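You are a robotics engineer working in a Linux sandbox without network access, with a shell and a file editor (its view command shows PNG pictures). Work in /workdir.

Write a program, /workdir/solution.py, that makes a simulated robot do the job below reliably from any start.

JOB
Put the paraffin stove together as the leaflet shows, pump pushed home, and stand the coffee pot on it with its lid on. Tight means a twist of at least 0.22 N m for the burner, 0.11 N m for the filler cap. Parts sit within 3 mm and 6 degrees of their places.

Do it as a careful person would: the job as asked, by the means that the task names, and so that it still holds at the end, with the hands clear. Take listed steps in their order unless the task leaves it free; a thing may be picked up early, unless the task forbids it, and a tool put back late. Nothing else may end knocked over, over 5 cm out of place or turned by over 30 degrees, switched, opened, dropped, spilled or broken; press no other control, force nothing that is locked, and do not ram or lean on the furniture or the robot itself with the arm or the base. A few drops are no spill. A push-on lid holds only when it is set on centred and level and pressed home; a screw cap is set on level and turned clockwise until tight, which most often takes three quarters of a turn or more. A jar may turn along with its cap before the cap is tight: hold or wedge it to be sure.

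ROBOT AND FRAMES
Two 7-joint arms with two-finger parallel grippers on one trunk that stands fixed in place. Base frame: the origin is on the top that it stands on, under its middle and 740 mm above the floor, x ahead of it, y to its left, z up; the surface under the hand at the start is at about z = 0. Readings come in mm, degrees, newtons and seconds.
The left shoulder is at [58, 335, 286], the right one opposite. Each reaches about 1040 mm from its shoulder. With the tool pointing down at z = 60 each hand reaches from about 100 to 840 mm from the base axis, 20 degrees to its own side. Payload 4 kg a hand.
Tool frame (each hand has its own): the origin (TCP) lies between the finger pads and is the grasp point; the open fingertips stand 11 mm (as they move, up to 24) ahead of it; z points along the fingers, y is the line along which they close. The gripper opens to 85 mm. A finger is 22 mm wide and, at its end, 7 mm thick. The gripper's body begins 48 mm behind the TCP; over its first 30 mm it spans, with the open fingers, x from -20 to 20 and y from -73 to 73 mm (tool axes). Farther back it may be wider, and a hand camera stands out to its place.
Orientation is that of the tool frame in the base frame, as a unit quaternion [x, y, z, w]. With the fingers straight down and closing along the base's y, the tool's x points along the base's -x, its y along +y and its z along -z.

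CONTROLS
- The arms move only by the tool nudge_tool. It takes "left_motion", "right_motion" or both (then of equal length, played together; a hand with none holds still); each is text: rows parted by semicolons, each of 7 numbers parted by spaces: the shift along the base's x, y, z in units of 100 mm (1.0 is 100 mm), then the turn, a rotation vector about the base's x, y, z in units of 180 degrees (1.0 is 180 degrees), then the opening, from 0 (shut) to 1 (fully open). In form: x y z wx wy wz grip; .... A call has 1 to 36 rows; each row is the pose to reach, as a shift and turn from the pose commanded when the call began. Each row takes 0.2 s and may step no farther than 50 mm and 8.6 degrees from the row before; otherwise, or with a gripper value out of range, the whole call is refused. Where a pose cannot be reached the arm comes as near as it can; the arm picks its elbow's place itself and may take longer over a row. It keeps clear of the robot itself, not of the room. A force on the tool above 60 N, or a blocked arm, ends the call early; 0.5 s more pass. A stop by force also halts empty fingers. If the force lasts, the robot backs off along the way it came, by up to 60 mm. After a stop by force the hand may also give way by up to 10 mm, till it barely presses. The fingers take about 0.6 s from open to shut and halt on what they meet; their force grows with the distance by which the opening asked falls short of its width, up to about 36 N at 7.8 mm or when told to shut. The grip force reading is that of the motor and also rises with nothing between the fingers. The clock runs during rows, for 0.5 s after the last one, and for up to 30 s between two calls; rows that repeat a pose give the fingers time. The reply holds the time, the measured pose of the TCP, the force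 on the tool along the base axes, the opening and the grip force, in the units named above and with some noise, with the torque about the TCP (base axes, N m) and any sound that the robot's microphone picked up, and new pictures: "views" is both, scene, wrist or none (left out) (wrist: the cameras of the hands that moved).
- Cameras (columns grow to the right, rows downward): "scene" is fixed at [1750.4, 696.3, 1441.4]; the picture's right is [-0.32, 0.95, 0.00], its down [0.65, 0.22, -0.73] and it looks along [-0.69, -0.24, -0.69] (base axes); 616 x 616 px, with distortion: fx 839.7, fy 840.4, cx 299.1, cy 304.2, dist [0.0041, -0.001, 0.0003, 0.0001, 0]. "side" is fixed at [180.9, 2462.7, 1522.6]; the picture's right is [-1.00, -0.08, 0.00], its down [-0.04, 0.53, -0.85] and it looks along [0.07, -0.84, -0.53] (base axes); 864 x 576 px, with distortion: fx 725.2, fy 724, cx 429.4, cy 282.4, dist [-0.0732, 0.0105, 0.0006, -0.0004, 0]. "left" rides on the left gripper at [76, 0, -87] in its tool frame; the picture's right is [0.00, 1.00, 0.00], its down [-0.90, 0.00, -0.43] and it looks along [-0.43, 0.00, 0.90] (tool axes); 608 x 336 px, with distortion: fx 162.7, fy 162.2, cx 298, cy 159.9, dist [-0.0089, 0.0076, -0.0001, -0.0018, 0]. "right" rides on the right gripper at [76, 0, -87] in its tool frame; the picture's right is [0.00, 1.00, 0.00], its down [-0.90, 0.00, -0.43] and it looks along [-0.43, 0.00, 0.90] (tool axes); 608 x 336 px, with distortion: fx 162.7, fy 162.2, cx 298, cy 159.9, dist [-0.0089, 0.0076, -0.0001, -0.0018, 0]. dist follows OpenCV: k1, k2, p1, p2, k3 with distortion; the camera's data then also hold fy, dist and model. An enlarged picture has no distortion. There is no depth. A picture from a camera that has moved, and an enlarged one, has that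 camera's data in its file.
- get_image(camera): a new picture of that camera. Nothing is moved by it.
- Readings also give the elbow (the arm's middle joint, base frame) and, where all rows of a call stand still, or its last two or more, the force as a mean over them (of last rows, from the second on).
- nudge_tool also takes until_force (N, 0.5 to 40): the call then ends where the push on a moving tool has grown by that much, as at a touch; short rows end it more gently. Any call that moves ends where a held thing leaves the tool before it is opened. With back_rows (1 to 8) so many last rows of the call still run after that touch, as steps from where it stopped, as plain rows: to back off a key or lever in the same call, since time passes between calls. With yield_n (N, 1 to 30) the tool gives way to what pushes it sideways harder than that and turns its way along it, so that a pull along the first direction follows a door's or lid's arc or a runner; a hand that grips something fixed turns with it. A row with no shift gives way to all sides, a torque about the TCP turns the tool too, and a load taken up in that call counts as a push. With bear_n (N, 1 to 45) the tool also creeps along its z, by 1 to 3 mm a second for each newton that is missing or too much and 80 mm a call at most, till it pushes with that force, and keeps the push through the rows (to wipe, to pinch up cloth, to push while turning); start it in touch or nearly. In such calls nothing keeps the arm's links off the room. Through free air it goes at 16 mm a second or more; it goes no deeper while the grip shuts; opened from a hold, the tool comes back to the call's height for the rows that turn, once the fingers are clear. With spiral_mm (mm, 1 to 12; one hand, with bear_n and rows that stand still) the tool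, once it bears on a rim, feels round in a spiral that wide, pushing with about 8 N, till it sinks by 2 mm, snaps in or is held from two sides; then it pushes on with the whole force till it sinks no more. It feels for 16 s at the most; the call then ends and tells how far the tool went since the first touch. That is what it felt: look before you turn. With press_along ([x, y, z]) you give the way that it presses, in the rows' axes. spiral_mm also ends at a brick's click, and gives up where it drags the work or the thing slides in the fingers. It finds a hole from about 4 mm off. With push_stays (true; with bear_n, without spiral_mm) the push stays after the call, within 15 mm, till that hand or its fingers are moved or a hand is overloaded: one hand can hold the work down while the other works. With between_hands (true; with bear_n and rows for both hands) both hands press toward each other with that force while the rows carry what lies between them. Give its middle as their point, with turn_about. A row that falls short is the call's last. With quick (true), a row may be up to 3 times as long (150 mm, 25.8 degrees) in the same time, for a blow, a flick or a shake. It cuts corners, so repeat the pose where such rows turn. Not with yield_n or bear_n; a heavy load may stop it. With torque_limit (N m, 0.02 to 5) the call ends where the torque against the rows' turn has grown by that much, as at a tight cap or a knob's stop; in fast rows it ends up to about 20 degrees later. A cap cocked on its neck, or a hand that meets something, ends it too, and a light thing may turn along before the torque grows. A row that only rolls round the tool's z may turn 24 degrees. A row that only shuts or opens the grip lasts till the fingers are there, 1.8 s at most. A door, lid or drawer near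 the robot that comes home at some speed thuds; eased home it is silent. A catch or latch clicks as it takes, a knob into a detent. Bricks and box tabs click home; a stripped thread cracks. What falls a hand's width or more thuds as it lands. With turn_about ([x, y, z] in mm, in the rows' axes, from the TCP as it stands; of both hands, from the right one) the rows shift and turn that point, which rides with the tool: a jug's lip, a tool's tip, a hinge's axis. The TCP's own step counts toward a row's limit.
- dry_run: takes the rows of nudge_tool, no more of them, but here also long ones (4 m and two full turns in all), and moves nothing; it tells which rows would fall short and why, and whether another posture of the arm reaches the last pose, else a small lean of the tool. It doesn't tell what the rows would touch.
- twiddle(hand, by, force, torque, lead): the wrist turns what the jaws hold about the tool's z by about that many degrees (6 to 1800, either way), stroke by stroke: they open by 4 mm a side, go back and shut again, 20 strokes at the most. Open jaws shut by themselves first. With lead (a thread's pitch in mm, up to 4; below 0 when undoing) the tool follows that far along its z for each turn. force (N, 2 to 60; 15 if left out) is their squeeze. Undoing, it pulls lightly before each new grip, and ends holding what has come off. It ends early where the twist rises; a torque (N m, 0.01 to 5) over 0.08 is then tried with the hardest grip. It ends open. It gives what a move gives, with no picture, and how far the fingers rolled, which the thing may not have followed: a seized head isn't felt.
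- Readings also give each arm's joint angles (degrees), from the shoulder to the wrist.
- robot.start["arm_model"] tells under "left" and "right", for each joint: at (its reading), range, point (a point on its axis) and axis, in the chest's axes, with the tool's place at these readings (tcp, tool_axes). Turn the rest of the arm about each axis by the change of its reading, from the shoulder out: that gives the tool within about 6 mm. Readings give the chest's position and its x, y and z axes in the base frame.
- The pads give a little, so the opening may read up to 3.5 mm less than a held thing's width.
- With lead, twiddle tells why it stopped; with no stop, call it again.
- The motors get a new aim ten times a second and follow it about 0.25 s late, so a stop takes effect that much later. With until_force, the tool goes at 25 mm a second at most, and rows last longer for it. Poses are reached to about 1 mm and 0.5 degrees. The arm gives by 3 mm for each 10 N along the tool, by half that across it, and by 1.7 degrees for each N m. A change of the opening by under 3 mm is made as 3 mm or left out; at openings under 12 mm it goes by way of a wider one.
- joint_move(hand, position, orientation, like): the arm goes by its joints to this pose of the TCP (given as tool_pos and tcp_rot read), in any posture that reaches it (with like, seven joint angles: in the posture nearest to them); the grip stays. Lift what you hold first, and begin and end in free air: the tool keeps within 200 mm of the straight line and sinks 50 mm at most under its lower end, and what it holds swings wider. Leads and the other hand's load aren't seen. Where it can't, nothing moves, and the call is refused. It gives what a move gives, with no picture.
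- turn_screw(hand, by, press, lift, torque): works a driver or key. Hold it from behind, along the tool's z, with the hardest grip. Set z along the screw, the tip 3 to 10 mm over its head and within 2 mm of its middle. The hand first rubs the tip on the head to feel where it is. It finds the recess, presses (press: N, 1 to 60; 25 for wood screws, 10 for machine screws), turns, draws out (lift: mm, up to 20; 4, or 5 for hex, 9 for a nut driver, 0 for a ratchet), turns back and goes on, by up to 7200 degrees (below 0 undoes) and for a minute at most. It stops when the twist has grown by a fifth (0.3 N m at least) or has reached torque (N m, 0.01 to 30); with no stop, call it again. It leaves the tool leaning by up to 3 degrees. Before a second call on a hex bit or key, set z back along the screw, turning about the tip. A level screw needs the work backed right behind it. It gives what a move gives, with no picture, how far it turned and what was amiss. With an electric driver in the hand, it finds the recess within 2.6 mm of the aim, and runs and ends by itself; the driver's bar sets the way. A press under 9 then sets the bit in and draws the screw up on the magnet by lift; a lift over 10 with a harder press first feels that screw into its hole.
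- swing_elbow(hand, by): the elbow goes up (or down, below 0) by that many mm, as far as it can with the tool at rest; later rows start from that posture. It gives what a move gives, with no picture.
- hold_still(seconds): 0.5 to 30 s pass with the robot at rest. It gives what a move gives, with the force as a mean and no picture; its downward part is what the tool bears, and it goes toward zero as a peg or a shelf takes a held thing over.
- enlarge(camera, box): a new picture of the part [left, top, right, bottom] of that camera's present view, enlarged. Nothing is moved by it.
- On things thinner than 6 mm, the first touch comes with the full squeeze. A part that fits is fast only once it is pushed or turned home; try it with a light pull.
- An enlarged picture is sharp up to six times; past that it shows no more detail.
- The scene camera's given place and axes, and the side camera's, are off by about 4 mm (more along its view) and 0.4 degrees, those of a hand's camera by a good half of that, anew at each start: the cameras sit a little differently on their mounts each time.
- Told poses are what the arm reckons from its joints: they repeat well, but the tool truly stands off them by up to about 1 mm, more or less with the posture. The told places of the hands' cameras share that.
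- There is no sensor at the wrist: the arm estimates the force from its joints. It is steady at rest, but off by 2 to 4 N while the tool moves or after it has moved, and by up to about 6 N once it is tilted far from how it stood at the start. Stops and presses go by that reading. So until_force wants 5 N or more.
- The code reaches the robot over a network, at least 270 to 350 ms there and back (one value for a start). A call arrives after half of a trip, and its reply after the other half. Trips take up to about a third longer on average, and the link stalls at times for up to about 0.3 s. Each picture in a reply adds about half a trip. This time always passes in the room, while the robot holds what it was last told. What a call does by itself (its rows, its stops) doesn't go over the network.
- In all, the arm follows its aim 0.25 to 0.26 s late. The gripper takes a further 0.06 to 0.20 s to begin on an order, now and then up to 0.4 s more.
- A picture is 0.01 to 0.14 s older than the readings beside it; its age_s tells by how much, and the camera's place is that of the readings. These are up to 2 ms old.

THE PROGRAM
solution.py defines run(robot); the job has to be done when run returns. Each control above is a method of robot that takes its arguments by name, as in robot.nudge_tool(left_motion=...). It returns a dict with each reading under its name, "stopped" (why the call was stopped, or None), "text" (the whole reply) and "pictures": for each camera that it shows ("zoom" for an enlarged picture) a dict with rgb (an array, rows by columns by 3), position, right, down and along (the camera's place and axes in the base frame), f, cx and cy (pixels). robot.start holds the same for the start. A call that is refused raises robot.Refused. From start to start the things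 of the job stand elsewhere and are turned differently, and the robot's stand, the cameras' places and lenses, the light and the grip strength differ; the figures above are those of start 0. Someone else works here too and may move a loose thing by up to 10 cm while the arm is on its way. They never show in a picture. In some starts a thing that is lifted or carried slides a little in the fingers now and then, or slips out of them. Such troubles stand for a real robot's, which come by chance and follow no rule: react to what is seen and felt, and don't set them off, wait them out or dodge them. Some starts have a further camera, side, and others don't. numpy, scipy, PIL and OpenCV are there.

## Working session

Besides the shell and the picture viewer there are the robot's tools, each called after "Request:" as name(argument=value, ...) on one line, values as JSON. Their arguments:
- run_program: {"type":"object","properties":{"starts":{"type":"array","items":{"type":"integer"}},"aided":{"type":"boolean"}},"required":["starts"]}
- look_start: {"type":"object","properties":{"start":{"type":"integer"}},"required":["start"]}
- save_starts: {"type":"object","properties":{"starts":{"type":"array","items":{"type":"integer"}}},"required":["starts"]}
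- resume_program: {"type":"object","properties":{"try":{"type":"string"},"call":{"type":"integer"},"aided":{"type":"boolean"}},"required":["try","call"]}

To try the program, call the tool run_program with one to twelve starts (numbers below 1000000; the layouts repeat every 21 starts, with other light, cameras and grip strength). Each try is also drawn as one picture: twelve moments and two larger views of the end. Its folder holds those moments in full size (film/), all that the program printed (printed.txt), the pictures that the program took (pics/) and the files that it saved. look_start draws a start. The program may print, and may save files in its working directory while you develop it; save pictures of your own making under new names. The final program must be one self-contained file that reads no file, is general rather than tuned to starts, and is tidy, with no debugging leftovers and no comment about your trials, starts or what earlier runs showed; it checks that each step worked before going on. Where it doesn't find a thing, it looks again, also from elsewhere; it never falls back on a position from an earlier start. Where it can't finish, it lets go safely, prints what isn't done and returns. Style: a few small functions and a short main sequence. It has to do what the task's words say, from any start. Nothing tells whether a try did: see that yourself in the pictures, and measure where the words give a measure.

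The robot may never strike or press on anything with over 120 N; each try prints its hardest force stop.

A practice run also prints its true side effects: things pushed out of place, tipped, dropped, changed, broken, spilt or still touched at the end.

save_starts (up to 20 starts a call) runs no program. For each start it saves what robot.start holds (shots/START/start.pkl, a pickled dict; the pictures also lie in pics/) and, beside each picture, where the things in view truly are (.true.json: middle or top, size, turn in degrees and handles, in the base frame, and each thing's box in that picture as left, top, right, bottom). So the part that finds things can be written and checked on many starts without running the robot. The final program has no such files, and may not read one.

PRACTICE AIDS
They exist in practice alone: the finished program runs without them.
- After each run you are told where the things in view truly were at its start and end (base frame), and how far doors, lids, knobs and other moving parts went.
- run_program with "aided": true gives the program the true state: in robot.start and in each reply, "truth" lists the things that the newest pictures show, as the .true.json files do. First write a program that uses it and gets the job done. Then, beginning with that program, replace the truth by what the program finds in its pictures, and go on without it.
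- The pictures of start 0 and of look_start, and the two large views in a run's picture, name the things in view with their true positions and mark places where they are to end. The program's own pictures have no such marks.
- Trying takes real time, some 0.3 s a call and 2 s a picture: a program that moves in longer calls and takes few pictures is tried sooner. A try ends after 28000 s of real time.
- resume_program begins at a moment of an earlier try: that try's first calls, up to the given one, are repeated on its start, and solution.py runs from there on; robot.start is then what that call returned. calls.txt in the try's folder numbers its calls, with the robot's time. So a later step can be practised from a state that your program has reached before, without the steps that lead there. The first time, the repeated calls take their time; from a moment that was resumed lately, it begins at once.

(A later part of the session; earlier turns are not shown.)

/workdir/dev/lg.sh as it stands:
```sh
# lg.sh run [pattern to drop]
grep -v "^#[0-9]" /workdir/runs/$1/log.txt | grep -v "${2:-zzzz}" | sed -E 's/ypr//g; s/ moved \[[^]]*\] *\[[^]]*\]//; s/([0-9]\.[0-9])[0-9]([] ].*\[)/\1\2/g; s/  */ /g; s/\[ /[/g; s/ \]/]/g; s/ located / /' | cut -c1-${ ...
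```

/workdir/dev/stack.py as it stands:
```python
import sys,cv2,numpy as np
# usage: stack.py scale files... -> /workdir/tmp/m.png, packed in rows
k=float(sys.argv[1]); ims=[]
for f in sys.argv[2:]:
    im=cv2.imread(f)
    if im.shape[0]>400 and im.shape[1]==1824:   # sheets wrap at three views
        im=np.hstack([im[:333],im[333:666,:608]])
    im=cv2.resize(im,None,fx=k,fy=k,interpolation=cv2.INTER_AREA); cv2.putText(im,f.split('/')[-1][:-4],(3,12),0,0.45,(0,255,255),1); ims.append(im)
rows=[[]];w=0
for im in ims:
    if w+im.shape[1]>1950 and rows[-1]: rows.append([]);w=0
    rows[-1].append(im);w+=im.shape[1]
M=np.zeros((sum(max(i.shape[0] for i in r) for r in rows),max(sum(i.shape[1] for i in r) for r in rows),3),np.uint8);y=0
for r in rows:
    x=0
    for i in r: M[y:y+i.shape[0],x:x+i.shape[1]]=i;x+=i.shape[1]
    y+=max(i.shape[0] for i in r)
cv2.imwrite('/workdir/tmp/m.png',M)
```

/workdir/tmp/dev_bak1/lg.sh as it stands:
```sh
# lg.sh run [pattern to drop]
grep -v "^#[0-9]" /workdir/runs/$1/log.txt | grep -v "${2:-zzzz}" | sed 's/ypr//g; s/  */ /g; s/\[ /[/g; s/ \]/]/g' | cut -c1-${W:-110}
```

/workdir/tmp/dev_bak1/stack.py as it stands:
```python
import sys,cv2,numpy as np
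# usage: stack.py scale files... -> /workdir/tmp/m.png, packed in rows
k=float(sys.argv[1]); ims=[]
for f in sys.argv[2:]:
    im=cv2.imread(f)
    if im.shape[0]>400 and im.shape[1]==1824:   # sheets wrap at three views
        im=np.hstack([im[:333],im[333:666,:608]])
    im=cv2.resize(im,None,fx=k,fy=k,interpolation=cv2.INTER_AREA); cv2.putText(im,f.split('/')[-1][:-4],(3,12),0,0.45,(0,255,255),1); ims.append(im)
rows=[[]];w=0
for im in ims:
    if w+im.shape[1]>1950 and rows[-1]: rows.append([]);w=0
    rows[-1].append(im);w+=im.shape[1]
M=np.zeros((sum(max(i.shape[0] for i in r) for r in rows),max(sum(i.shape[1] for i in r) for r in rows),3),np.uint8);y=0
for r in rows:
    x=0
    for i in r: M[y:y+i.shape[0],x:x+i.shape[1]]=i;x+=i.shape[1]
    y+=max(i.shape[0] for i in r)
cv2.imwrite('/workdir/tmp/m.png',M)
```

Request:
run_program(starts=[42,64,44,45,46,47,48,50,74])

```text
start 42: the program ran to its end; ended at 1795 s after 745 calls; force stops 0; side effects: none; picture: runs/025_start42/film.png
truly, at the start (base frame, mm): stove tank middle [403.0, 166.0, 52.0], turned -133.0 degrees; pump plunger middle [76.0, 101.0, 20.0], turned -41.0 degrees; spirit cup middle [248.0, 300.0, 7.0], turned 10.0 degrees; small burner cap middle [189.0, 192.0, 10.0], turned 76.0 degrees; large burner cap middle [145.0, 245.0, 14.0], turned 88.0 degrees; stove leg middle [532.0, 258.0, 99.0], turned 131.0 degrees; stove leg middle [570.0, 290.0, 99.0], turned 131.0 degrees; stove leg middle [608.0, 323.0, 99.0], turned 131.0 degrees; pot ring middle [644.0, 503.0, 5.0], turned 38.0 degrees; copper coffee pot middle [80.0, -123.0, 46.0], turned 43.0 degrees; coffee pot lid middle [257.0, -14.0, 21.0], turned -116.0 degrees; filler cap middle [282.0, 452.0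, 9.0], turned -176.0 degrees; burner middle [537.0, 418.0, 20.0], turned 13.0 degrees; stove leaflet middle [399.0, -204.0, 133.0], turned -139.0 degrees; burner peg middle [382.0, 389.0, 12.0], turned -135.0 degrees; leg stand middle [566.0, 295.0, 23.0], turned -139.0 degrees
truly, at the end (base frame, mm): stove tank middle [404.0, 167.0, 52.0], turned -132.0 degrees; pump plunger middle [351.0, 108.0, 38.0], turned 136.0 degrees; spirit cup middle [402.0, 165.0, 97.0], turned -10.0 degrees; small burner cap middle [402.0, 165.0, 147.0], turned -94.0 degrees; large burner cap middle [402.0, 165.0, 151.0], turned 180.0 degrees; stove leg middle [338.0, 178.0, 102.0], turned 168.0 degrees; stove leg middle [445.0, 213.0, 102.0], turned 48.0 degrees; stove leg middle [422.0, 104.0, 102.0], turned -72.0 degrees; pot ring middle [402.0, 165.0, 181.0], turned 118.0 degrees; copper coffee pot middle [402.0, 165.0, 232.0], turned -131.0 degrees; coffee pot lid middle [402.0, 166.0, 287.0], turned -77.0 degrees; filler cap middle [384.0, 213.0, 87.0], turned 149.0 degrees; burner middle [402.0, 165.0, 122.0], turned -89.0 degrees
Trying again: the ring doesn't sit in its place.
Trying again: the lid is not where it was.
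The stove is put together and the pot stands on it with its lid on.

start 64: the program ran to its end; ended at 1571 s after 604 calls; force stops 0; side effects: stove leg1 is still touched; picture: runs/025_start64/film.png
truly, at the start (base frame, mm): stove tank middle [235.0, 149.0, 52.0], turned 179.0 degrees; pump plunger middle [219.0, -72.0, 20.0], turned -16.0 degrees; spirit cup middle [355.0, -134.0, 7.0], turned 160.0 degrees; small burner cap middle [292.0, -38.0, 10.0], turned 137.0 degrees; large burner cap middle [481.0, 29.0, 14.0], turned 154.0 degrees; stove leg middle [466.0, 297.0, 99.0], turned -167.0 degrees; stove leg middle [455.0, 346.0, 99.0], turned -167.0 degrees; stove leg middle [443.0, 394.0, 99.0], turned -167.0 degrees; pot ring middle [202.0, 508.0, 5.0], turned 1.0 degrees; copper coffee pot middle [329.0, -312.0, 46.0], turned 16.0 degrees; coffee pot lid middle [419.0, 137.0, 21.0], turned -71.0 degrees; filler cap middle [420.0, 543.0, 9.0], turned -49.0 degrees; burner middle [340.0, 566.0, 20.0], turned 90.0 degrees; leg stand middle [449.0, 344.0, 23.0], turned -77.0 degrees; burner peg middle [245.0, 345.0, 12.0], turned -90.0 degrees; pump rest middle [220.0, -71.0, 11.0], turned -107.0 degrees
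truly, at the end (base frame, mm): stove tank middle [235.0, 148.0, 52.0], turned 178.0 degrees; pump plunger middle [158.0, 151.0, 38.0], turned -92.0 degrees; spirit cup middle [232.0, 149.0, 97.0], turned 144.0 degrees; small burner cap middle [233.0, 149.0, 147.0], turned -58.0 degrees; large burner cap middle [233.0, 148.0, 151.0], turned -41.0 degrees; stove leg middle [466.0, 295.0, 99.0], turned -166.0 degrees; stove leg middle [358.0, 50.0, 177.0], turned 88.0 degrees; stove leg middle [199.0, 94.0, 102.0], turned -122.0 degrees; pot ring middle [202.0, 508.0, 5.0], turned 1.0 degrees; copper coffee pot middle [329.0, -312.0, 46.0], turned 16.0 degrees; coffee pot lid middle [419.0, 137.0, 21.0], turned -71.0 degrees; filler cap middle [258.0, 194.0, 87.0], turned -25.0 degrees; burner middle [232.0, 149.0, 122.0], turned -74.0 degrees; pump rest middle [220.0, -71.0, 11.0], turned -107.0 degrees; stove leaflet middle [665.0, -41.0, 133.0], turned -89.0 degrees; leg stand middle [448.0, 343.0, 23.0], turned -76.0 degrees
Trying again: the leg didn't go in.
Trying again: the leg didn't go in.
Trying again: the leg didn't go in.
Trying again: the leg didn't go in.
Trying again: the leg didn't go in.
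Trying again: the leg didn't go in.
Stopped: the leg could not be fitted. Not fitted: leg, leg, ring, pot, lid.

start 44: the program ran to its end; ended at 1862 s after 717 calls; force stops 0; side effects: none; picture: runs/025_start44/film.png
truly, at the start (base frame, mm): stove tank middle [567.0, 167.0, 52.0], turned 159.0 degrees; pump plunger middle [706.0, 330.0, 20.0], turned 156.0 degrees; spirit cup middle [277.0, 362.0, 7.0], turned -116.0 degrees; small burner cap middle [691.0, 517.0, 10.0], turned -154.0 degrees; large burner cap middle [507.0, 357.0, 14.0], turned -104.0 degrees; stove leg middle [294.0, 245.0, 99.0], turned -42.0 degrees; stove leg middle [261.0, 208.0, 99.0], turned -42.0 degrees; stove leg middle [227.0, 170.0, 99.0], turned -42.0 degrees; pot ring middle [195.0, -97.0, 5.0], turned -18.0 degrees; copper coffee pot middle [672.0, 658.0, 46.0], turned 59.0 degrees; coffee pot lid middle [545.0, 491.0, 21.0], turned 120.0 degrees; filler cap middle [266.0, 68.0, 9.0], turned -48.0 degrees; burner middle [160.0, 84.0, 20.0], turned -41.0 degrees; stove leaflet middle [360.0, 670.0, 133.0], turned 37.0 degrees; burner peg middle [361.0, 71.0, 12.0], turned 45.0 degrees; leg stand middle [265.0, 204.0, 23.0], turned 48.0 degrees
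truly, at the end (base frame, mm): stove tank middle [476.0, 181.0, 52.0], turned 0.0 degrees; pump plunger middle [553.0, 181.0, 38.0], turned -92.0 degrees; spirit cup middle [479.0, 181.0, 97.0], turned -103.0 degrees; small burner cap middle [478.0, 181.0, 147.0], turned -50.0 degrees; large burner cap middle [478.0, 181.0, 151.0], turned 124.0 degrees; stove leg middle [511.0, 126.0, 102.0], turned -60.0 degrees; stove leg middle [414.0, 181.0, 102.0], turned 180.0 degrees; stove leg middle [511.0, 237.0, 102.0], turned 60.0 degrees; pot ring middle [481.0, 182.0, 181.0], turned -94.0 degrees; copper coffee pot middle [481.0, 181.0, 232.0], turned 2.0 degrees; coffee pot lid middle [481.0, 182.0, 287.0], turned -72.0 degrees; filler cap middle [454.0, 135.0, 87.0], turned 174.0 degrees; burner middle [478.0, 181.0, 122.0], turned 3.0 degrees
Trying again: the left arm found no clear way.
The stove is put together and the pot stands on it with its lid on.

start 45: the program ran to its end; ended at 402 s after 140 calls; force stops 0; side effects: none; picture: runs/025_start45/film.png
truly, at the start (base frame, mm): stove tank middle [405.0, 116.0, 52.0], turned 56.0 degrees; pump plunger middle [570.0, 292.0, 20.0], turned 136.0 degrees; spirit cup middle [604.0, 91.0, 7.0], turned 93.0 degrees; small burner cap middle [417.0, 340.0, 10.0], turned -95.0 degrees; large burner cap middle [296.0, 333.0, 14.0], turned 124.0 degrees; stove leg middle [114.0, 182.0, 99.0], turned -38.0 degrees; stove leg middle [83.0, 143.0, 99.0], turned -38.0 degrees; stove leg middle [52.0, 104.0, 99.0], turned -38.0 degrees; pot ring middle [135.0, -186.0, 5.0], turned -132.0 degrees; copper coffee pot middle [695.0, 488.0, 46.0], turned 7.0 degrees; coffee pot lid middle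 [448.0, 433.0, 21.0], turned 30.0 degrees; filler cap middle [6.0, 201.0, 9.0], turned -111.0 degrees; burner middle [153.0, -5.0, 20.0], turned -76.0 degrees; stove leaflet middle [270.0, 541.0, 133.0], turned 50.0 degrees; burner peg middle [290.0, 0.0, 12.0], turned 45.0 degrees; pump rest middle [569.0, 292.0, 11.0], turned 46.0 degrees
truly, at the end (base frame, mm): stove tank middle [405.0, 116.0, 52.0], turned 56.0 degrees; pump plunger middle [570.0, 292.0, 20.0], turned 136.0 degrees; spirit cup middle [604.0, 91.0, 7.0], turned 93.0 degrees; small burner cap middle [417.0, 340.0, 10.0], turned -95.0 degrees; large burner cap middle [296.0, 333.0, 14.0], turned 124.0 degrees; stove leg middle [114.0, 182.0, 99.0], turned -38.0 degrees; stove leg middle [83.0, 143.0, 99.0], turned -38.0 degrees; stove leg middle [52.0, 104.0, 99.0], turned -38.0 degrees; pot ring middle [135.0, -186.0, 5.0], turned -132.0 degrees; copper coffee pot middle [695.0, 488.0, 46.0], turned 7.0 degrees; coffee pot lid middle [448.0, 433.0, 21.0], turned 30.0 degrees; filler cap middle [6.0, 201.0, 9.0], turned -111.0 degrees; burner middle [153.0, -5.0, 20.0], turned -76.0 degrees; leg stand middle [88.0, 140.0, 23.0], turned 52.0 degrees; burner peg middle [290.0, 0.0, 12.0], turned 45.0 degrees
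Stopped: the left arm found no way aside. Not fitted: pump, filler cap, spirit cup, burner, small cap, large cap, leg, leg, leg, ring, pot, lid.

start 46: the program ran to its end; ended at 1527 s after 718 calls; force stops 0; side effects: none; picture: runs/025_start46/film.png
truly, at the start (base frame, mm): stove tank middle [509.0, 225.0, 52.0], turned 137.0 degrees; pump plunger middle [628.0, 360.0, 20.0], turned 132.0 degrees; spirit cup middle [202.0, 266.0, 7.0], turned -6.0 degrees; small burner cap middle [763.0, 314.0, 10.0], turned 103.0 degrees; large burner cap middle [618.0, 133.0, 14.0], turned 63.0 degrees; stove leg middle [213.0, 93.0, 99.0], turned -36.0 degrees; stove leg middle [183.0, 52.0, 99.0], turned -36.0 degrees; stove leg middle [154.0, 11.0, 99.0], turned -36.0 degrees; pot ring middle [269.0, -177.0, 5.0], turned -16.0 degrees; copper coffee pot middle [612.0, 560.0, 46.0], turned 88.0 degrees; coffee pot lid middle [375.0, 378.0, 21.0], turned -19.0 degrees; filler cap middle [67.0, 82.0, 9.0], turned 92.0 degrees; burner middle [236.0, -148.0, 30.0], turned 86.0 degrees; stove leaflet middle [284.0, 596.0, 133.0], turned 46.0 degrees; burner peg middle [361.0, 71.0, 12.0], turned 45.0 degrees; leg stand middle [188.0, 49.0, 23.0], turned 54.0 degrees
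truly, at the end (base frame, mm): stove tank middle [418.0, -41.0, 52.0], turned 0.0 degrees; pump plunger middle [494.0, -41.0, 38.0], turned 90.0 degrees; spirit cup middle [420.0, -41.0, 97.0], turned 12.0 degrees; small burner cap middle [763.0, 314.0, 10.0], turned 103.0 degrees; large burner cap middle [618.0, 133.0, 14.0], turned 63.0 degrees; stove leg middle [213.0, 93.0, 99.0], turned -36.0 degrees; stove leg middle [183.0, 52.0, 99.0], turned -36.0 degrees; stove leg middle [154.0, 11.0, 99.0], turned -36.0 degrees; pot ring middle [269.0, -177.0, 5.0], turned -16.0 degrees; copper coffee pot middle [612.0, 560.0, 46.0], turned 88.0 degrees; coffee pot lid middle [375.0, 378.0, 21.0], turned -19.0 degrees; filler cap middle [396.0, -87.0, 87.0], turned 107.0 degrees; burner middle [236.0, -147.0, 30.0], turned 86.0 degrees
Trying again: the burner is not where it was.
Trying again: the burner is not where it was.
Trying again: the burner is not where it was.
Trying again: the burner is not where it was.
Trying again: the burner is not where it was.
Trying again: the burner is not where it was.
Stopped: the burner could not be fitted. Not fitted: burner, small cap, large cap, leg, leg, leg, ring, pot, lid.

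start 47: the program ran to its end; ended at 1835 s after 757 calls; force stops 0; side effects: none; picture: runs/025_start47/film.png
truly, at the start (base frame, mm): stove tank middle [373.0, 171.0, 52.0], turned -142.0 degrees; pump plunger middle [206.0, 34.0, 20.0], turned -63.0 degrees; spirit cup middle [426.0, 11.0, 7.0], turned 35.0 degrees; small burner cap middle [80.0, 159.0, 10.0], turned 108.0 degrees; large burner cap middle [185.0, 134.0, 14.0], turned -105.0 degrees; stove leg middle [566.0, 199.0, 99.0], turned 130.0 degrees; stove leg middle [604.0, 231.0, 99.0], turned 130.0 degrees; stove leg middle [643.0, 263.0, 99.0], turned 130.0 degrees; pot ring middle [681.0, 469.0, 5.0], turned -111.0 degrees; copper coffee pot middle [86.0, -143.0, 46.0], turned 139.0 degrees; coffee pot lid middle [238.0, -95.0, 21.0], turned 48.0 degrees; filler cap middle [546.0, 60.0, 9.0], turned 98.0 degrees; burner middle [753.0, 361.0, 20.0], turned -121.0 degrees; stove leaflet middle [443.0, -227.0, 133.0], turned -140.0 degrees; burner peg middle [417.0, 354.0, 12.0], turned -135.0 degrees; pump rest middle [208.0, 34.0, 11.0], turned -154.0 degrees
truly, at the end (base frame, mm): stove tank middle [373.0, 171.0, 52.0], turned -142.0 degrees; pump plunger middle [311.0, 123.0, 38.0], turned -51.0 degrees; spirit cup middle [371.0, 171.0, 97.0], turned 42.0 degrees; small burner cap middle [371.0, 170.0, 147.0], turned 126.0 degrees; large burner cap middle [371.0, 170.0, 151.0], turned -56.0 degrees; stove leg middle [311.0, 194.0, 102.0], turned 158.0 degrees; stove leg middle [422.0, 210.0, 102.0], turned 38.0 degrees; stove leg middle [380.0, 106.0, 102.0], turned -82.0 degrees; pot ring middle [369.0, 169.0, 181.0], turned 131.0 degrees; copper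 coffee pot middle [37.0, -103.0, 54.0], turned 91.0 degrees; coffee pot lid middle [238.0, -95.0, 21.0], turned 48.0 degrees; filler cap middle [361.0, 221.0, 87.0], turned -66.0 degrees; burner middle [371.0, 170.0, 122.0], turned -173.0 degrees
Trying again: the pot is not where it was.
Stopped: not found: pot. Not fitted: pot, lid.

start 48: the program ran to its end; ended at 1403 s after 514 calls; force stops 0; side effects: none; picture: runs/025_start48/film.png
truly, at the start (base frame, mm): stove tank middle [432.0, 141.0, 52.0], turned 143.0 degrees; pump plunger middle [97.0, 87.0, 20.0], turned -73.0 degrees; spirit cup middle [280.0, 80.0, 7.0], turned -147.0 degrees; small burner cap middle [157.0, 29.0, 10.0], turned 173.0 degrees; large burner cap middle [166.0, 240.0, 14.0], turned 50.0 degrees; stove leg middle [624.0, 224.0, 99.0], turned 164.0 degrees; stove leg middle [637.0, 273.0, 99.0], turned 164.0 degrees; stove leg middle [651.0, 321.0, 99.0], turned 164.0 degrees; pot ring middle [538.0, 510.0, 5.0], turned 86.0 degrees; copper coffee pot middle [145.0, -145.0, 46.0], turned -61.0 degrees; coffee pot lid middle [282.0, -68.0, 21.0], turned -131.0 degrees; filler cap middle [231.0, 342.0, 9.0], turned 48.0 degrees; burner middle [291.0, 312.0, 20.0], turned 174.0 degrees; stove leaflet middle [498.0, -194.0, 133.0], turned -137.0 degrees; burner peg middle [417.0, 354.0, 12.0], turned -135.0 degrees; leg stand middle [632.0, 274.0, 23.0], turned -106.0 degrees
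truly, at the end (base frame, mm): stove tank middle [431.0, 139.0, 52.0], turned 143.0 degrees; pump plunger middle [369.0, 186.0, 38.0], turned 54.0 degrees; spirit cup middle [430.0, 141.0, 97.0], turned 170.0 degrees; small burner cap middle [429.0, 141.0, 147.0], turned -118.0 degrees; large burner cap middle [429.0, 141.0, 151.0], turned -170.0 degrees; stove leg middle [623.0, 224.0, 99.0], turned 165.0 degrees; stove leg middle [637.0, 272.0, 99.0], turned 165.0 degrees; stove leg middle [370.0, 115.0, 102.0], turned -157.0 degrees; pot ring middle [538.0, 510.0, 5.0], turned 86.0 degrees; copper coffee pot middle [145.0, -145.0, 46.0], turned -61.0 degrees; coffee pot lid middle [282.0, -68.0, 21.0], turned -131.0 degrees; filler cap middle [476.0, 164.0, 87.0], turned 155.0 degrees; burner middle [429.0, 141.0, 122.0], turned 10.0 degrees
Trying again: neither hand can take the leg to its place.
Trying again: neither hand can take the leg to its place.
Trying again: neither hand can take the leg to its place.
Trying again: neither hand can take the leg to its place.
Trying again: neither hand can take the leg to its place.
Trying again: neither hand can take the leg to its place.
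Stopped: the leg could not be fitted. Not fitted: leg, leg, ring, pot, lid.

start 50: the program ran to its end; ended at 751 s after 291 calls; force stops 0; side effects: none; picture: runs/025_start50/film.png
truly, at the start (base frame, mm): stove tank middle [244.0, 237.0, 52.0], turned -161.0 degrees; pump plunger middle [330.0, 26.0, 20.0], turned 23.0 degrees; spirit cup middle [468.0, 223.0, 7.0], turned 114.0 degrees; small burner cap middle [252.0, -72.0, 10.0], turned -23.0 degrees; large burner cap middle [543.0, 273.0, 14.0], turned 88.0 degrees; stove leg middle [356.0, 431.0, 99.0], turned 153.0 degrees; stove leg middle [378.0, 475.0, 99.0], turned 153.0 degrees; stove leg middle [401.0, 520.0, 99.0], turned 153.0 degrees; pot ring middle [407.0, 714.0, 5.0], turned -174.0 degrees; copper coffee pot middle [443.0, -185.0, 46.0], turned -59.0 degrees; coffee pot lid middle [490.0, 50.0, 21.0], turned 29.0 degrees; filler cap middle [484.0, 441.0, 9.0], turned -123.0 degrees; burner middle [376.0, 601.0, 20.0], turned -39.0 degrees; pump rest middle [331.0, 27.0, 11.0], turned -68.0 degrees; leg stand middle [373.0, 478.0, 23.0], turned -117.0 degrees; burner peg middle [245.0, 445.0, 12.0], turned -90.0 degrees
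truly, at the end (base frame, mm): stove tank middle [244.0, 237.0, 52.0], turned -161.0 degrees; pump plunger middle [330.0, 26.0, 20.0], turned 23.0 degrees; spirit cup middle [468.0, 223.0, 7.0], turned 114.0 degrees; small burner cap middle [252.0, -72.0, 10.0], turned -23.0 degrees; large burner cap middle [543.0, 273.0, 14.0], turned 88.0 degrees; stove leg middle [356.0, 431.0, 99.0], turned 153.0 degrees; stove leg middle [378.0, 475.0, 99.0], turned 153.0 degrees; stove leg middle [401.0, 520.0, 99.0], turned 153.0 degrees; pot ring middle [407.0, 714.0, 5.0], turned -174.0 degrees; copper coffee pot middle [443.0, -185.0, 46.0], turned -59.0 degrees; coffee pot lid middle [490.0, 50.0, 21.0], turned 29.0 degrees; filler cap middle [484.0, 441.0, 9.0], turned -123.0 degrees; burner middle [376.0, 601.0, 20.0], turned -39.0 degrees
Stopped: not found: burner. Not fitted: pump, filler cap, spirit cup, burner, small cap, large cap, leg, leg, leg, ring, pot, lid.

start 74: the program ran to its end; ended at 1680 s after 695 calls; force stops 0; side effects: stove leg1 is still touched; picture: runs/025_start74/film.png
truly, at the start (base frame, mm): stove tank middle [316.0, 2.0, 52.0], turned -110.0 degrees; pump plunger middle [276.0, -291.0, 20.0], turned -17.0 degrees; spirit cup middle [468.0, -157.0, 7.0], turned -98.0 degrees; small burner cap middle [468.0, -84.0, 10.0], turned -76.0 degrees; large burner cap middle [183.0, -205.0, 14.0], turned -45.0 degrees; stove leg middle [533.0, 116.0, 99.0], turned -157.0 degrees; stove leg middle [513.0, 162.0, 99.0], turned -157.0 degrees; stove leg middle [493.0, 208.0, 99.0], turned -157.0 degrees; pot ring middle [463.0, 440.0, 5.0], turned 139.0 degrees; copper coffee pot middle [311.0, -486.0, 46.0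], turned -152.0 degrees; coffee pot lid middle [477.0, -260.0, 21.0], turned 94.0 degrees; filler cap middle [154.0, 103.0, 9.0], turned 3.0 degrees; burner middle [296.0, 300.0, 20.0], turned -178.0 degrees; leg stand middle [508.0, 160.0, 23.0], turned -67.0 degrees; stove leaflet middle [683.0, -245.0, 133.0], turned -93.0 degrees; pump rest middle [277.0, -291.0, 11.0], turned -108.0 degrees
truly, at the end (base frame, mm): stove tank middle [311.0, 5.0, 52.0], turned -112.0 degrees; pump plunger middle [283.0, -67.0, 38.0], turned -22.0 degrees; spirit cup middle [311.0, 2.0, 97.0], turned 134.0 degrees; small burner cap middle [311.0, 2.0, 147.0], turned -29.0 degrees; large burner cap middle [310.0, 2.0, 151.0], turned -164.0 degrees; stove leg middle [533.0, 116.0, 99.0], turned -156.0 degrees; stove leg middle [333.0, 63.0, 198.0], turned 69.0 degrees; stove leg middle [351.0, -48.0, 102.0], turned -52.0 degrees; pot ring middle [463.0, 440.0, 5.0], turned 139.0 degrees; copper coffee pot middle [311.0, -486.0, 46.0], turned -152.0 degrees; coffee pot lid middle [477.0, -260.0, 21.0], turned 94.0 degrees; filler cap middle [276.0, 41.0, 87.0], turned 174.0 degrees; burner middle [310.0, 2.0, 122.0], turned -41.0 degrees; burner peg middle [245.0, 145.0, 12.0], turned -90.0 degrees; leg stand middle [507.0, 159.0, 23.0], turned -66.0 degrees
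Trying again: the burner slipped out of the fingers.
Trying again: the leg didn't go in.
Trying again: the leg didn't go in.
Trying again: the leg didn't go in.
Trying again: the leg didn't go in.
Trying again: the leg didn't go in.
Trying again: the leg didn't go in.
Stopped: the leg could not be fitted. Not fitted: leg, leg, ring, pot, lid.
```

```bash
cd /workdir && W=150 sh dev/lg.sh 025_start64 "twiddled\|push \|votes\|detect" | sed -n '/###### leg/,$p' | head -90
```

```text
###### leg
plan leg left 0.4 grasp 0 first 0.3 None
 leg 0.5 [415.72 385.51 18.73] [-166.81 -2.63 0.52] [0.51 0.51 0.46 0.41]
 tank 0.5 [232.45 147.82 0.38] [178.12 -0. 0.] [0.53 0.53 0.53 0.53]
 leg 0.7 [183.75 71.51 96.85] [-121.72 0.16 -0.43] [0.75 0.28 0.28 0.52]
 tank 0.4 [232.58 147.74 0.48] [178.11 -0. 0.] [0.48 0.48 0.49 0.48]
 leg 0.7 [184.07 71.39 65.36] [-121.83 0.35 -0.21] [0.72 0.72 0.59 0.59]
 lowered -0.11
 tank 0.5 [232.53 147.71 0.54] [178.13 -0. 0.] [0.5 0.5 0.5 0.5]
 leg 0.6 [186.16 68.74 20.22] [-121.89 -1.06 0.65] [0.68 0.68 0.58 0.57]
== leg off 1.9 mm 1.2 deg [0.5 2.32 -0.32] [-0.02 -1.06 0.65]
###### leg
plan leg left 1.1 grasp 0 first 0.3 None
 leg 0.5 [428.01 335.37 18.68] [-166.46 -2.28 0.66] [0.53 0.44 0.46 0.45]
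 tank 0.3 [232.36 147.91 0.13] [178.3 -0. 0.] [0.39 0.39 0.4 0.37]
 leg 0.6 [324.6 142.36 97.58] [-1.52 -0.31 -0.81] [0.67 0.67 0.67 0.53]
 tank 0.4 [232.34 147.96 0.16] [178.3 -0. 0.] [0.41 0.41 0.41 0.38]
 leg 0.6 [322.81 142.57 65.25] [-1.45 0.1 -0.92] [0.67 0.67 0.46 0.57]
 lowered 38.69
!!!! FAILED the leg didn't go in
###### leg
 tank 0.3 [232.52 148.02 0.24] [178.36 -0. -0.] [0.38 0.38 0.4 0.37]
 leg 0.6 [323.56 145.17 96.88] [-1.63 -0.08 -0.23] [0.67 0.67 0.39 0.42]
 tank 0.4 [232.53 148. 0.2] [178.17 -0. -0.] [0.41 0.41 0.39 0.38]
 leg 0.6 [323.96 144.69 64.52] [-2.07 -0.02 -0.04] [0.67 0.59 0.67 0.6]
 lowered 37.72
!!!! FAILED the leg didn't go in
###### leg
 tank 0.4 [232.23 147.82 0.21] [178.27 -0. -0.] [0.41 0.4 0.41 0.37]
 leg 0.6 [323.27 144.77 97.7] [-1.91 -0.09 -0.17] [0.67 0.41 0.43 0.67]
 tank 0.4 [232.28 147.76 0.12] [178.07 -0. -0.] [0.42 0.42 0.39 0.38]
 leg 0.6 [322.74 144.55 64.51] [-1.98 0.12 0.] [0.66 0.66 0.57 0.56]
 lowered 38.5
!!!! FAILED the leg didn't go in
###### leg
 tank 0.4 [232.45 147.85 0.07] [178.28 -0. -0.] [0.41 0.41 0.41 0.38]
 leg 0.6 [323.17 144.39 96.74] [-2.04 0.22 -0.31] [0.67 0.67 0.42 0.44]
 tank 0.4 [232.42 147.9 -0.06] [178.23 -0. -0.] [0.41 0.41 0.41 0.38]
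 leg 0.6 [322.09 145.26 64.57] [-1.22 0.17 -0.09] [0.67 0.67 0.45 0.56]
 lowered 38.85
!!!! FAILED the leg didn't go in
###### leg
 tank 0.3 [232.58 147.68 0.36] [178.3 -0. -0.] [0.38 0.38 0.4 0.37]
 leg 0.6 [322.82 144.33 96.62] [-1.99 0.18 -0.17] [0.66 0.66 0.55 0.54]
 tank 0.4 [232.5 148.04 0.22] [178.27 -0. -0.] [0.4 0.4 0.38 0.37]
 leg 0.6 [322.7 145.17 65.03] [-1.89 0.29 -0.11] [0.64 0.64 0.45 0.46]
 lowered 38.12
!!!! FAILED the leg didn't go in
###### leg
 tank 0.4 [232.56 147.95 0.29] [178.28 -0. -0.] [0.4 0.4 0.41 0.37]
 leg 0.6 [323.44 144.99 97.82] [-1.78 0.21 -0.2] [0.68 0.68 0.42 0.37]
 tank 0.4 [232.55 147.95 0.21] [178.21 -0. -0.] [0.4 0.4 0.4 0.37]
 leg 0.6 [322.5 144.87 64.59] [-1.77 0.41 -0.04] [0.67 0.67 0.58 0.6]
 lowered 37.8
!!!! FAILED the leg didn't go in
cpu 255
```

```bash
cd /workdir && grep -n "mount\|fits \[" runs/025_start*/log.txt | cut -c1-200; grep -B12 -A3 "lowered 38.69" runs/025_start64/log.txt | cut -c1-260; ls runs/025_start64/fit*leg*
```

```text
runs/025_start42/log.txt:71:   fits [0.58 0.58 0.58 0.58 0.58 0.58 0.53 0.58 0.58]
runs/025_start42/log.txt:72:   mount [-1.11 -1.36 -1.4 ] ypr [ 0.14  0.06 -0.21] tank [402.04 164.17  -0.  ] ypr [-132.74   -0.     -0.  ] 0.58 11
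runs/025_start42/log.txt:85:   fits [0.61 0.61 0.61 0.61 0.61 0.61 0.61 0.61 0.32]
runs/025_start42/log.txt:86:   mount [-1.51 -1.78 -1.45] ypr [-0.31 -0.   -0.11] tank [401.76 163.77  -0.  ] ypr [-132.74   -0.     -0.  ] 0.61 9
runs/025_start44/log.txt:74:   fits [0.38 0.39 0.33 0.44 0.61 0.48 0.61 0.61 0.61]
runs/025_start44/log.txt:75:   mount [-0.55  0.89  1.86] ypr [-0.14 -0.15 -0.28] tank [564.46 167.64   0.01] ypr [158.78   0.    -0.  ] 0.61 9
runs/025_start44/log.txt:89:   fits [0.16 0.21 0.16 0.39 0.45 0.45 0.45 0.55 0.55]
runs/025_start44/log.txt:90:   mount [0.93 1.68 3.9 ] ypr [-0.1   0.1  -0.26] tank [565.69 167.79   0.01] ypr [158.99   0.    -0.  ] 0.55 6
runs/025_start45/log.txt:72:   fits [0.38 0.38 0.31 0.5  0.59 0.27 0.4  0.28 0.24]
runs/025_start45/log.txt:73:   mount [-1.33 -0.93  1.01] ypr [ 0.04  0.13 -0.14] tank [407.08 118.84  -0.  ] ypr [56.19  0.    0.  ] 0.59 9
runs/025_start45/log.txt:86:   fits [0.2  0.45 0.43 0.3  0.58 0.58 0.43 0.58 0.58]
runs/025_start45/log.txt:87:   mount [ 1.62 -0.3  -2.  ] ypr [ 0.01  0.18 -0.4 ] tank [408.05 118.23  -0.  ] ypr [56.22  0.    0.  ] 0.58 9
runs/025_start46/log.txt:74:   fits [0.54 0.54 0.54 0.54 0.54 0.44 0.19 0.33 0.28]
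runs/025_start46/log.txt:75:   mount [-0.56 -0.01 -2.79] ypr [-0.09  0.02  0.31] tank [506.81 227.66   0.  ] ypr [137.04  -0.    -0.  ] 0.54 11
runs/025_start46/log.txt:89:   fits [0.58 0.58 0.58 0.58 0.58 0.58 0.28 0.32 0.2 ]
runs/025_start46/log.txt:90:   mount [-1.42  0.09 -1.46] ypr [ 0.16 -0.02  0.27] tank [507.69 226.9    0.  ] ypr [137.14  -0.    -0.  ] 0.58 7
runs/025_start47/log.txt:71:   fits [0.5  0.63 0.63 0.63 0.63 0.63 0.46 0.63 0.63]
runs/025_start47/log.txt:72:   mount [ 2.23 -1.67 -3.71] ypr [-0.04 -0.25 -0.32] tank [370.52 169.67   0.  ] ypr [-142.32   -0.      0.  ] 0.63 10
runs/025_start47/log.txt:84:   fits [0.62 0.61 0.6  0.61 0.62 0.61 0.61 0.61 0.38]
runs/025_start47/log.txt:85:   mount [-2.67 -0.96 -2.02] ypr [ 0.31  0.04 -0.24] tank [371.02 169.21   0.  ] ypr [-142.27   -0.      0.  ] 0.62 9
runs/025_start48/log.txt:74:   fits [0.62 0.62 0.52 0.62 0.62 0.62 0.62 0.62 0.62]
runs/025_start48/log.txt:75:   mount [-0.43  1.61 -1.31] ypr [ 0.04 -0.04 -0.  ] tank [429.15 141.89   0.  ] ypr [143.17   0.     0.  ] 0.62 10
runs/025_start48/log.txt:90:   fits [0.63 0.63 0.63 0.63 0.63 0.63 0.63 0.63 0.63]
runs/025_start48/log.txt:91:   mount [-1.07 -1.96 -0.91] ypr [ 0.18  0.17 -0.21] tank [430.19 141.98   0.  ] ypr [143.07   0.     0.  ] 0.63 9
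runs/025_start50/log.txt:73:   fits [0.37 0.59 0.35 0.43 0.59 0.59 0.39 0.59 0.59]
runs/025_start50/log.txt:74:   mount [2.17 0.08 0.55] ypr [-0.13  0.04 -0.05] tank [241.27 236.6   -0.  ] ypr [-160.65    0.      0.  ] 0.59 9
runs/025_start50/log.txt:88:   fits [0.2  0.27 0.25 0.62 0.65 0.65 0.59 0.65 0.65]
runs/025_start50/log.txt:89:   mount [1.69 0.19 1.95] ypr [-0.13  0.07 -0.15] tank [242.1  236.52  -0.  ] ypr [-160.57    0.      0.  ] 0.65 7
runs/025_start64/log.txt:74:   fits [0.61 0.61 0.61 0.61 0.61 0.61 0.61 0.61 0.61]
runs/025_start64/log.txt:75:   mount [ 0.41  1.62 -1.04] ypr [ 0.07 -0.2   0.11] tank [231.84 148.17   0.01] ypr [178.7  -0.    0. ] 0.61 11
runs/025_start64/log.txt:90:   fits [0.66 0.66 0.2  0.66 0.66 0.57 0.66 0.66 0.35]
runs/025_start64/log.txt:91:   mount [-1.99  0.73  0.88] ypr [ 0.04 -0.17 -0.04] tank [231.57 149.25   0.01] ypr [178.67  -0.     0.  ] 0.66 7
runs/025_start74/log.txt:74:   fits [0.22 0.53 0.53 0.4  0.53 0.53 0.28 0.53 0.53]
runs/025_start74/log.txt:75:   mount [ 1.25 -0.17 -2.23] ypr [ 0.18  0.03 -0.09] tank [313.86  -1.57   0.  ] ypr [-109.96   -0.     -0.  ] 0.53 8
runs/025_start74/log.txt:88:   fits [0.59 0.59 0.59 0.59 0.59 0.59 0.26 0.34 0.27]
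runs/025_start74/log.txt:89:   mount [ 0.11 -1.32  2.16] ypr [-0.31 -0.06  0.32] tank [314.5   -0.15   0.  ] ypr [-110.01   -0.     -0.  ] 0.59 7
#504 t=None enlarge {'camera': 'right', 'box': [227, 23, 544, 197]} 
   located tank 0.39 [232.36 147.91   0.13] ypr [178.3  -0.    0. ] moved [ 0.18 -0.2  -0.4 ] ypr [ 0.17 -0.   -0.  ] [0.39 0.39 0.4  0.37]
   located leg 0.67 [324.6  142.36  97.58] ypr [-1.52 -0.31 -0.81] moved [ 1.6  -1.95  0.67] ypr [ 0.44 -0.36 -0.82] [0.67 0.67 0.67 0.53]
#505 t=1381.2 nudge_tool  L p=[319.5, 144.4, 229.7] F=[-0.1, 2.1, 0.5] T=[-0.18, -0.06, 0.15] w=3.9 g=27.4 
#506 t=None enlarge {'camera': 'left', 'box': [196, 109, 401, 222]} 
#507 t=None enlarge {'camera': 'left', 'box': [80, 0, 436, 196]} 
#508 t=None enlarge {'camera': 'right', 'box': [199, 108, 442, 243]} 
#509 t=None enlarge {'camera': 'right', 'box': [228, 22, 543, 197]} 
   located tank 0.41 [232.34 147.96   0.16] ypr [178.3  -0.    0. ] moved [ 0.02 -0.04  0.03] ypr [-0.  0. -0.] [0.41 0.41 0.41 0.38]
   located leg 0.67 [322.81 142.57  65.25] ypr [-1.45  0.1  -0.92] moved [-0.32 -1.99  0.19] ypr [ 0.07  0.17 -0.8 ] [0.67 0.67 0.46 0.57]
#510 t=1387.1 nudge_tool  L p=[319.4, 144.8, 225.0] F=[0.5, 1.6, 1.8] T=[-0.18, 0.05, 0.04] w=3.9 g=27.4 
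#511 t=1388.8 nudge_tool {'until_force': 9} L p=[319.9, 144.1, 223.3] F=[-0.1, 0.9, 2.4] T=[-0.03, -0.06, 0.06] w=3.9 g=27.6 stopped in row 4 (left hand): the force on the tool changed by as much as was asked; the commanded pose now lies on the row's line, as 
   lowered 38.69
!!!! FAILED the leg didn't go in
#512 t=1392.1 nudge_tool  L p=[319.3, 144.8, 281.5] F=[-0.3, 0.9, 1.8] T=[-0.04, -0.05, -0.08] w=3.9 g=27.3 
###### leg
runs/025_start64/fit006_leg_stand.jpg
runs/025_start64/fit057_leg.jpg
runs/025_start64/fit059_leg.jpg
runs/025_start64/fit061_leg.jpg
runs/025_start64/fit063_leg.jpg
runs/025_start64/fit064_leg.jpg
runs/025_start64/fit066_leg.jpg
runs/025_start64/fit068_leg.jpg
runs/025_start64/fit070_leg.jpg
runs/025_start64/fit072_leg.jpg
runs/025_start64/fit074_leg.jpg
runs/025_start64/fit076_leg.jpg
runs/025_start64/fit078_leg.jpg
runs/025_start64/fit080_leg.jpg
runs/025_start64/fit082_leg.jpg
runs/025_start64/fit084_leg.jpg
runs/025_start64/fit086_leg.jpg
runs/025_start64/fit088_leg.jpg
```

```bash
cd /workdir && python3 dev/stack.py 1.0 runs/025_start64/fit068_leg.jpg runs/025_start64/fit070_leg.jpg runs/025_start64/fit069_tank.jpg && grep -A14 "^###### leg" runs/025_start64/log.txt | sed -n 1,5p >/dev/null; grep -n "nudge_tool\|located leg\|lowered" runs/025_start64/log.txt | sed -n '/lowered 38.69/,$p' | cut -c1-200 | head -60
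```

```text
672:   lowered 38.69
674:#512 t=1392.1 nudge_tool  L p=[319.3, 144.8, 281.5] F=[-0.3, 0.9, 1.8] T=[-0.04, -0.05, -0.08] w=3.9 g=27.3 
686:   located leg 0.67 [323.56 145.17  96.88] ypr [-1.63 -0.08 -0.23] moved [0.29 0.26 0.24] ypr [ 0.39 -0.07 -0.11] [0.67 0.67 0.39 0.42]
687:#522 t=1412.4 nudge_tool  L p=[320.1, 144.1, 229.8] F=[0.3, 2.4, 2.4] T=[-0.29, 0.03, 0.14] w=3.9 g=27.5 
693:   located leg 0.67 [323.96 144.69  64.52] ypr [-2.07 -0.02 -0.04] moved [ 0.   -0.08 -0.76] ypr [-0.43  0.05  0.19] [0.67 0.59 0.67 0.6 ]
694:#527 t=1418.4 nudge_tool  L p=[319.2, 144.6, 226.2] F=[0.6, 2.2, 2.0] T=[-0.25, 0.05, 0.2] w=3.9 g=27.5 
695:#528 t=1420.3 nudge_tool {'until_force': 9} L p=[319.6, 144.3, 223.2] F=[-0.3, 1.3, 4.0] T=[-0.05, 0.14, 0.09] w=3.9 g=27.9 stopped in row 5 (left hand): the force on the tool changed by as much a
696:   lowered 37.72
698:#529 t=1423.6 nudge_tool  L p=[319.5, 144.5, 281.5] F=[-1.3, 0.0, 0.8] T=[-0.03, -0.26, 0.11] w=3.9 g=27.9 
710:   located leg 0.67 [323.27 144.77  97.7 ] ypr [-1.91 -0.09 -0.17] moved [-0.29  0.29  1.07] ypr [ 0.16 -0.06 -0.01] [0.67 0.41 0.43 0.67]
711:#539 t=1444.1 nudge_tool  L p=[319.6, 144.2, 229.0] F=[-0.5, 1.2, 0.2] T=[-0.26, -0.08, 0.24] w=3.9 g=27.7 
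717:   located leg 0.66 [322.74 144.55  64.51] ypr [-1.98  0.12  0.  ] moved [-0.42 -0.33  0.02] ypr [-0.07  0.21  0.17] [0.66 0.66 0.57 0.56]
718:#544 t=1450.7 nudge_tool  L p=[319.5, 144.4, 225.1] F=[-1.1, 0.3, 2.6] T=[-0.15, -0.2, 0.17] w=3.9 g=27.2 
719:#545 t=1452.5 nudge_tool {'until_force': 9} L p=[320.1, 143.8, 223.1] F=[-0.5, 1.2, 3.0] T=[-0.18, -0.01, 0.2] w=3.9 g=27.9 stopped in row 5 (left hand): the force on the tool changed by as much a
720:   lowered 38.5
722:#546 t=1455.7 nudge_tool  L p=[319.5, 144.5, 281.5] F=[-0.2, -1.4, -0.3] T=[0.27, -0.02, -0.14] w=3.9 g=27.2 
734:   located leg 0.67 [323.17 144.39  96.74] ypr [-2.04  0.22 -0.31] moved [ 0.57 -0.55  0.24] ypr [-0.18 -0.01 -0.31] [0.67 0.67 0.42 0.44]
735:#556 t=1476.3 nudge_tool  L p=[318.9, 144.4, 228.9] F=[-0.4, 0.9, 1.5] T=[-0.07, -0.21, 0.14] w=3.9 g=27.7 
741:   located leg 0.67 [322.09 145.26  64.57] ypr [-1.22  0.17 -0.09] moved [-0.31  0.7   0.23] ypr [ 0.36 -0.05  0.1 ] [0.67 0.67 0.45 0.56]
742:#561 t=1483.2 nudge_tool  L p=[319.5, 144.4, 225.2] F=[-1.0, 2.2, 1.7] T=[-0.29, -0.07, 0.12] w=3.9 g=27.3 
743:#562 t=1484.9 nudge_tool {'until_force': 9} L p=[320.1, 143.5, 223.1] F=[-0.9, 2.6, 2.9] T=[-0.33, 0.02, 0.11] w=3.9 g=27.6 stopped in row 4 (left hand): the force on the tool changed by as much a
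744:   lowered 38.85
746:#563 t=1488.2 nudge_tool  L p=[319.2, 144.2, 281.6] F=[-0.8, 0.5, 0.4] T=[-0.09, -0.06, 0.02] w=3.9 g=27.2 
747:#564 t=1489.2 nudge_tool  L p=[320.8, 143.8, 281.0] F=[-0.5, 1.1, 1.2] T=[-0.17, -0.07, 0.1] w=3.9 g=27.6 
759:   located leg 0.66 [322.82 144.33  96.62] ypr [-1.99  0.18 -0.17] moved [-0.18 -0.5  -0.06] ypr [-0.2   0.12 -0.08] [0.66 0.66 0.55 0.54]
760:#574 t=1510.5 nudge_tool  L p=[320.2, 144.6, 229.8] F=[-0.8, 0.9, 1.7] T=[0.11, -0.18, 0.18] w=3.9 g=27.5 
766:   located leg 0.64 [322.7  145.17  65.03] ypr [-1.89  0.29 -0.11] moved [-0.73  0.54 -0.39] ypr [-0.01  0.11  0.18] [0.64 0.64 0.45 0.46]
767:#579 t=1517.3 nudge_tool  L p=[319.9, 145.1, 226.3] F=[-1.5, 1.0, 1.4] T=[-0.07, -0.27, 0.27] w=3.9 g=27.2 
768:#580 t=1519.1 nudge_tool {'until_force': 9} L p=[320.0, 144.6, 223.1] F=[-1.3, 0.8, 3.3] T=[0.02, -0.16, 0.14] w=3.9 g=27.4 stopped in row 5 (left hand): the force on the tool changed by as much a
769:   lowered 38.12
771:#581 t=1522.4 nudge_tool  L p=[320.1, 144.9, 281.2] F=[-1.6, 0.6, 0.7] T=[-0.07, -0.18, 0.15] w=3.9 g=27.7 
783:   located leg 0.68 [323.44 144.99  97.82] ypr [-1.78  0.21 -0.2 ] moved [ 0.64 -0.28  0.7 ] ypr [ 0.22 -0.08 -0.2 ] [0.68 0.68 0.42 0.37]
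784:#591 t=1542.5 nudge_tool  L p=[319.7, 144.2, 229.7] F=[-1.0, 1.4, 1.8] T=[-0.18, -0.14, 0.26] w=3.9 g=27.7 
790:   located leg 0.67 [322.5  144.87  64.59] ypr [-1.77  0.41 -0.04] moved [-0.57  0.07 -0.74] ypr [-0.1   0.32  0.16] [0.67 0.67 0.58 0.6 ]
791:#596 t=1549.1 nudge_tool  L p=[319.6, 144.2, 225.8] F=[-2.9, 0.0, 1.5] T=[-0.01, -0.36, 0.21] w=3.9 g=27.5 
792:#597 t=1551.0 nudge_tool {'until_force': 9} L p=[320.0, 143.4, 223.1] F=[-2.0, 0.5, 1.9] T=[0.0, -0.4, 0.16] w=3.9 g=27.5 stopped in row 5 (left hand): the force on the tool changed by as much as 
793:   lowered 37.8
795:#598 t=1554.2 nudge_tool  L p=[318.9, 144.1, 281.3] F=[0.2, -0.2, 0.8] T=[0.13, 0.0, 0.01] w=3.9 g=27.6 
796:#599 t=1555.3 nudge_tool  L p=[320.7, 143.5, 280.8] F=[0.1, 0.8, 0.5] T=[-0.02, -0.02, 0.1] w=3.9 g=27.6 
```

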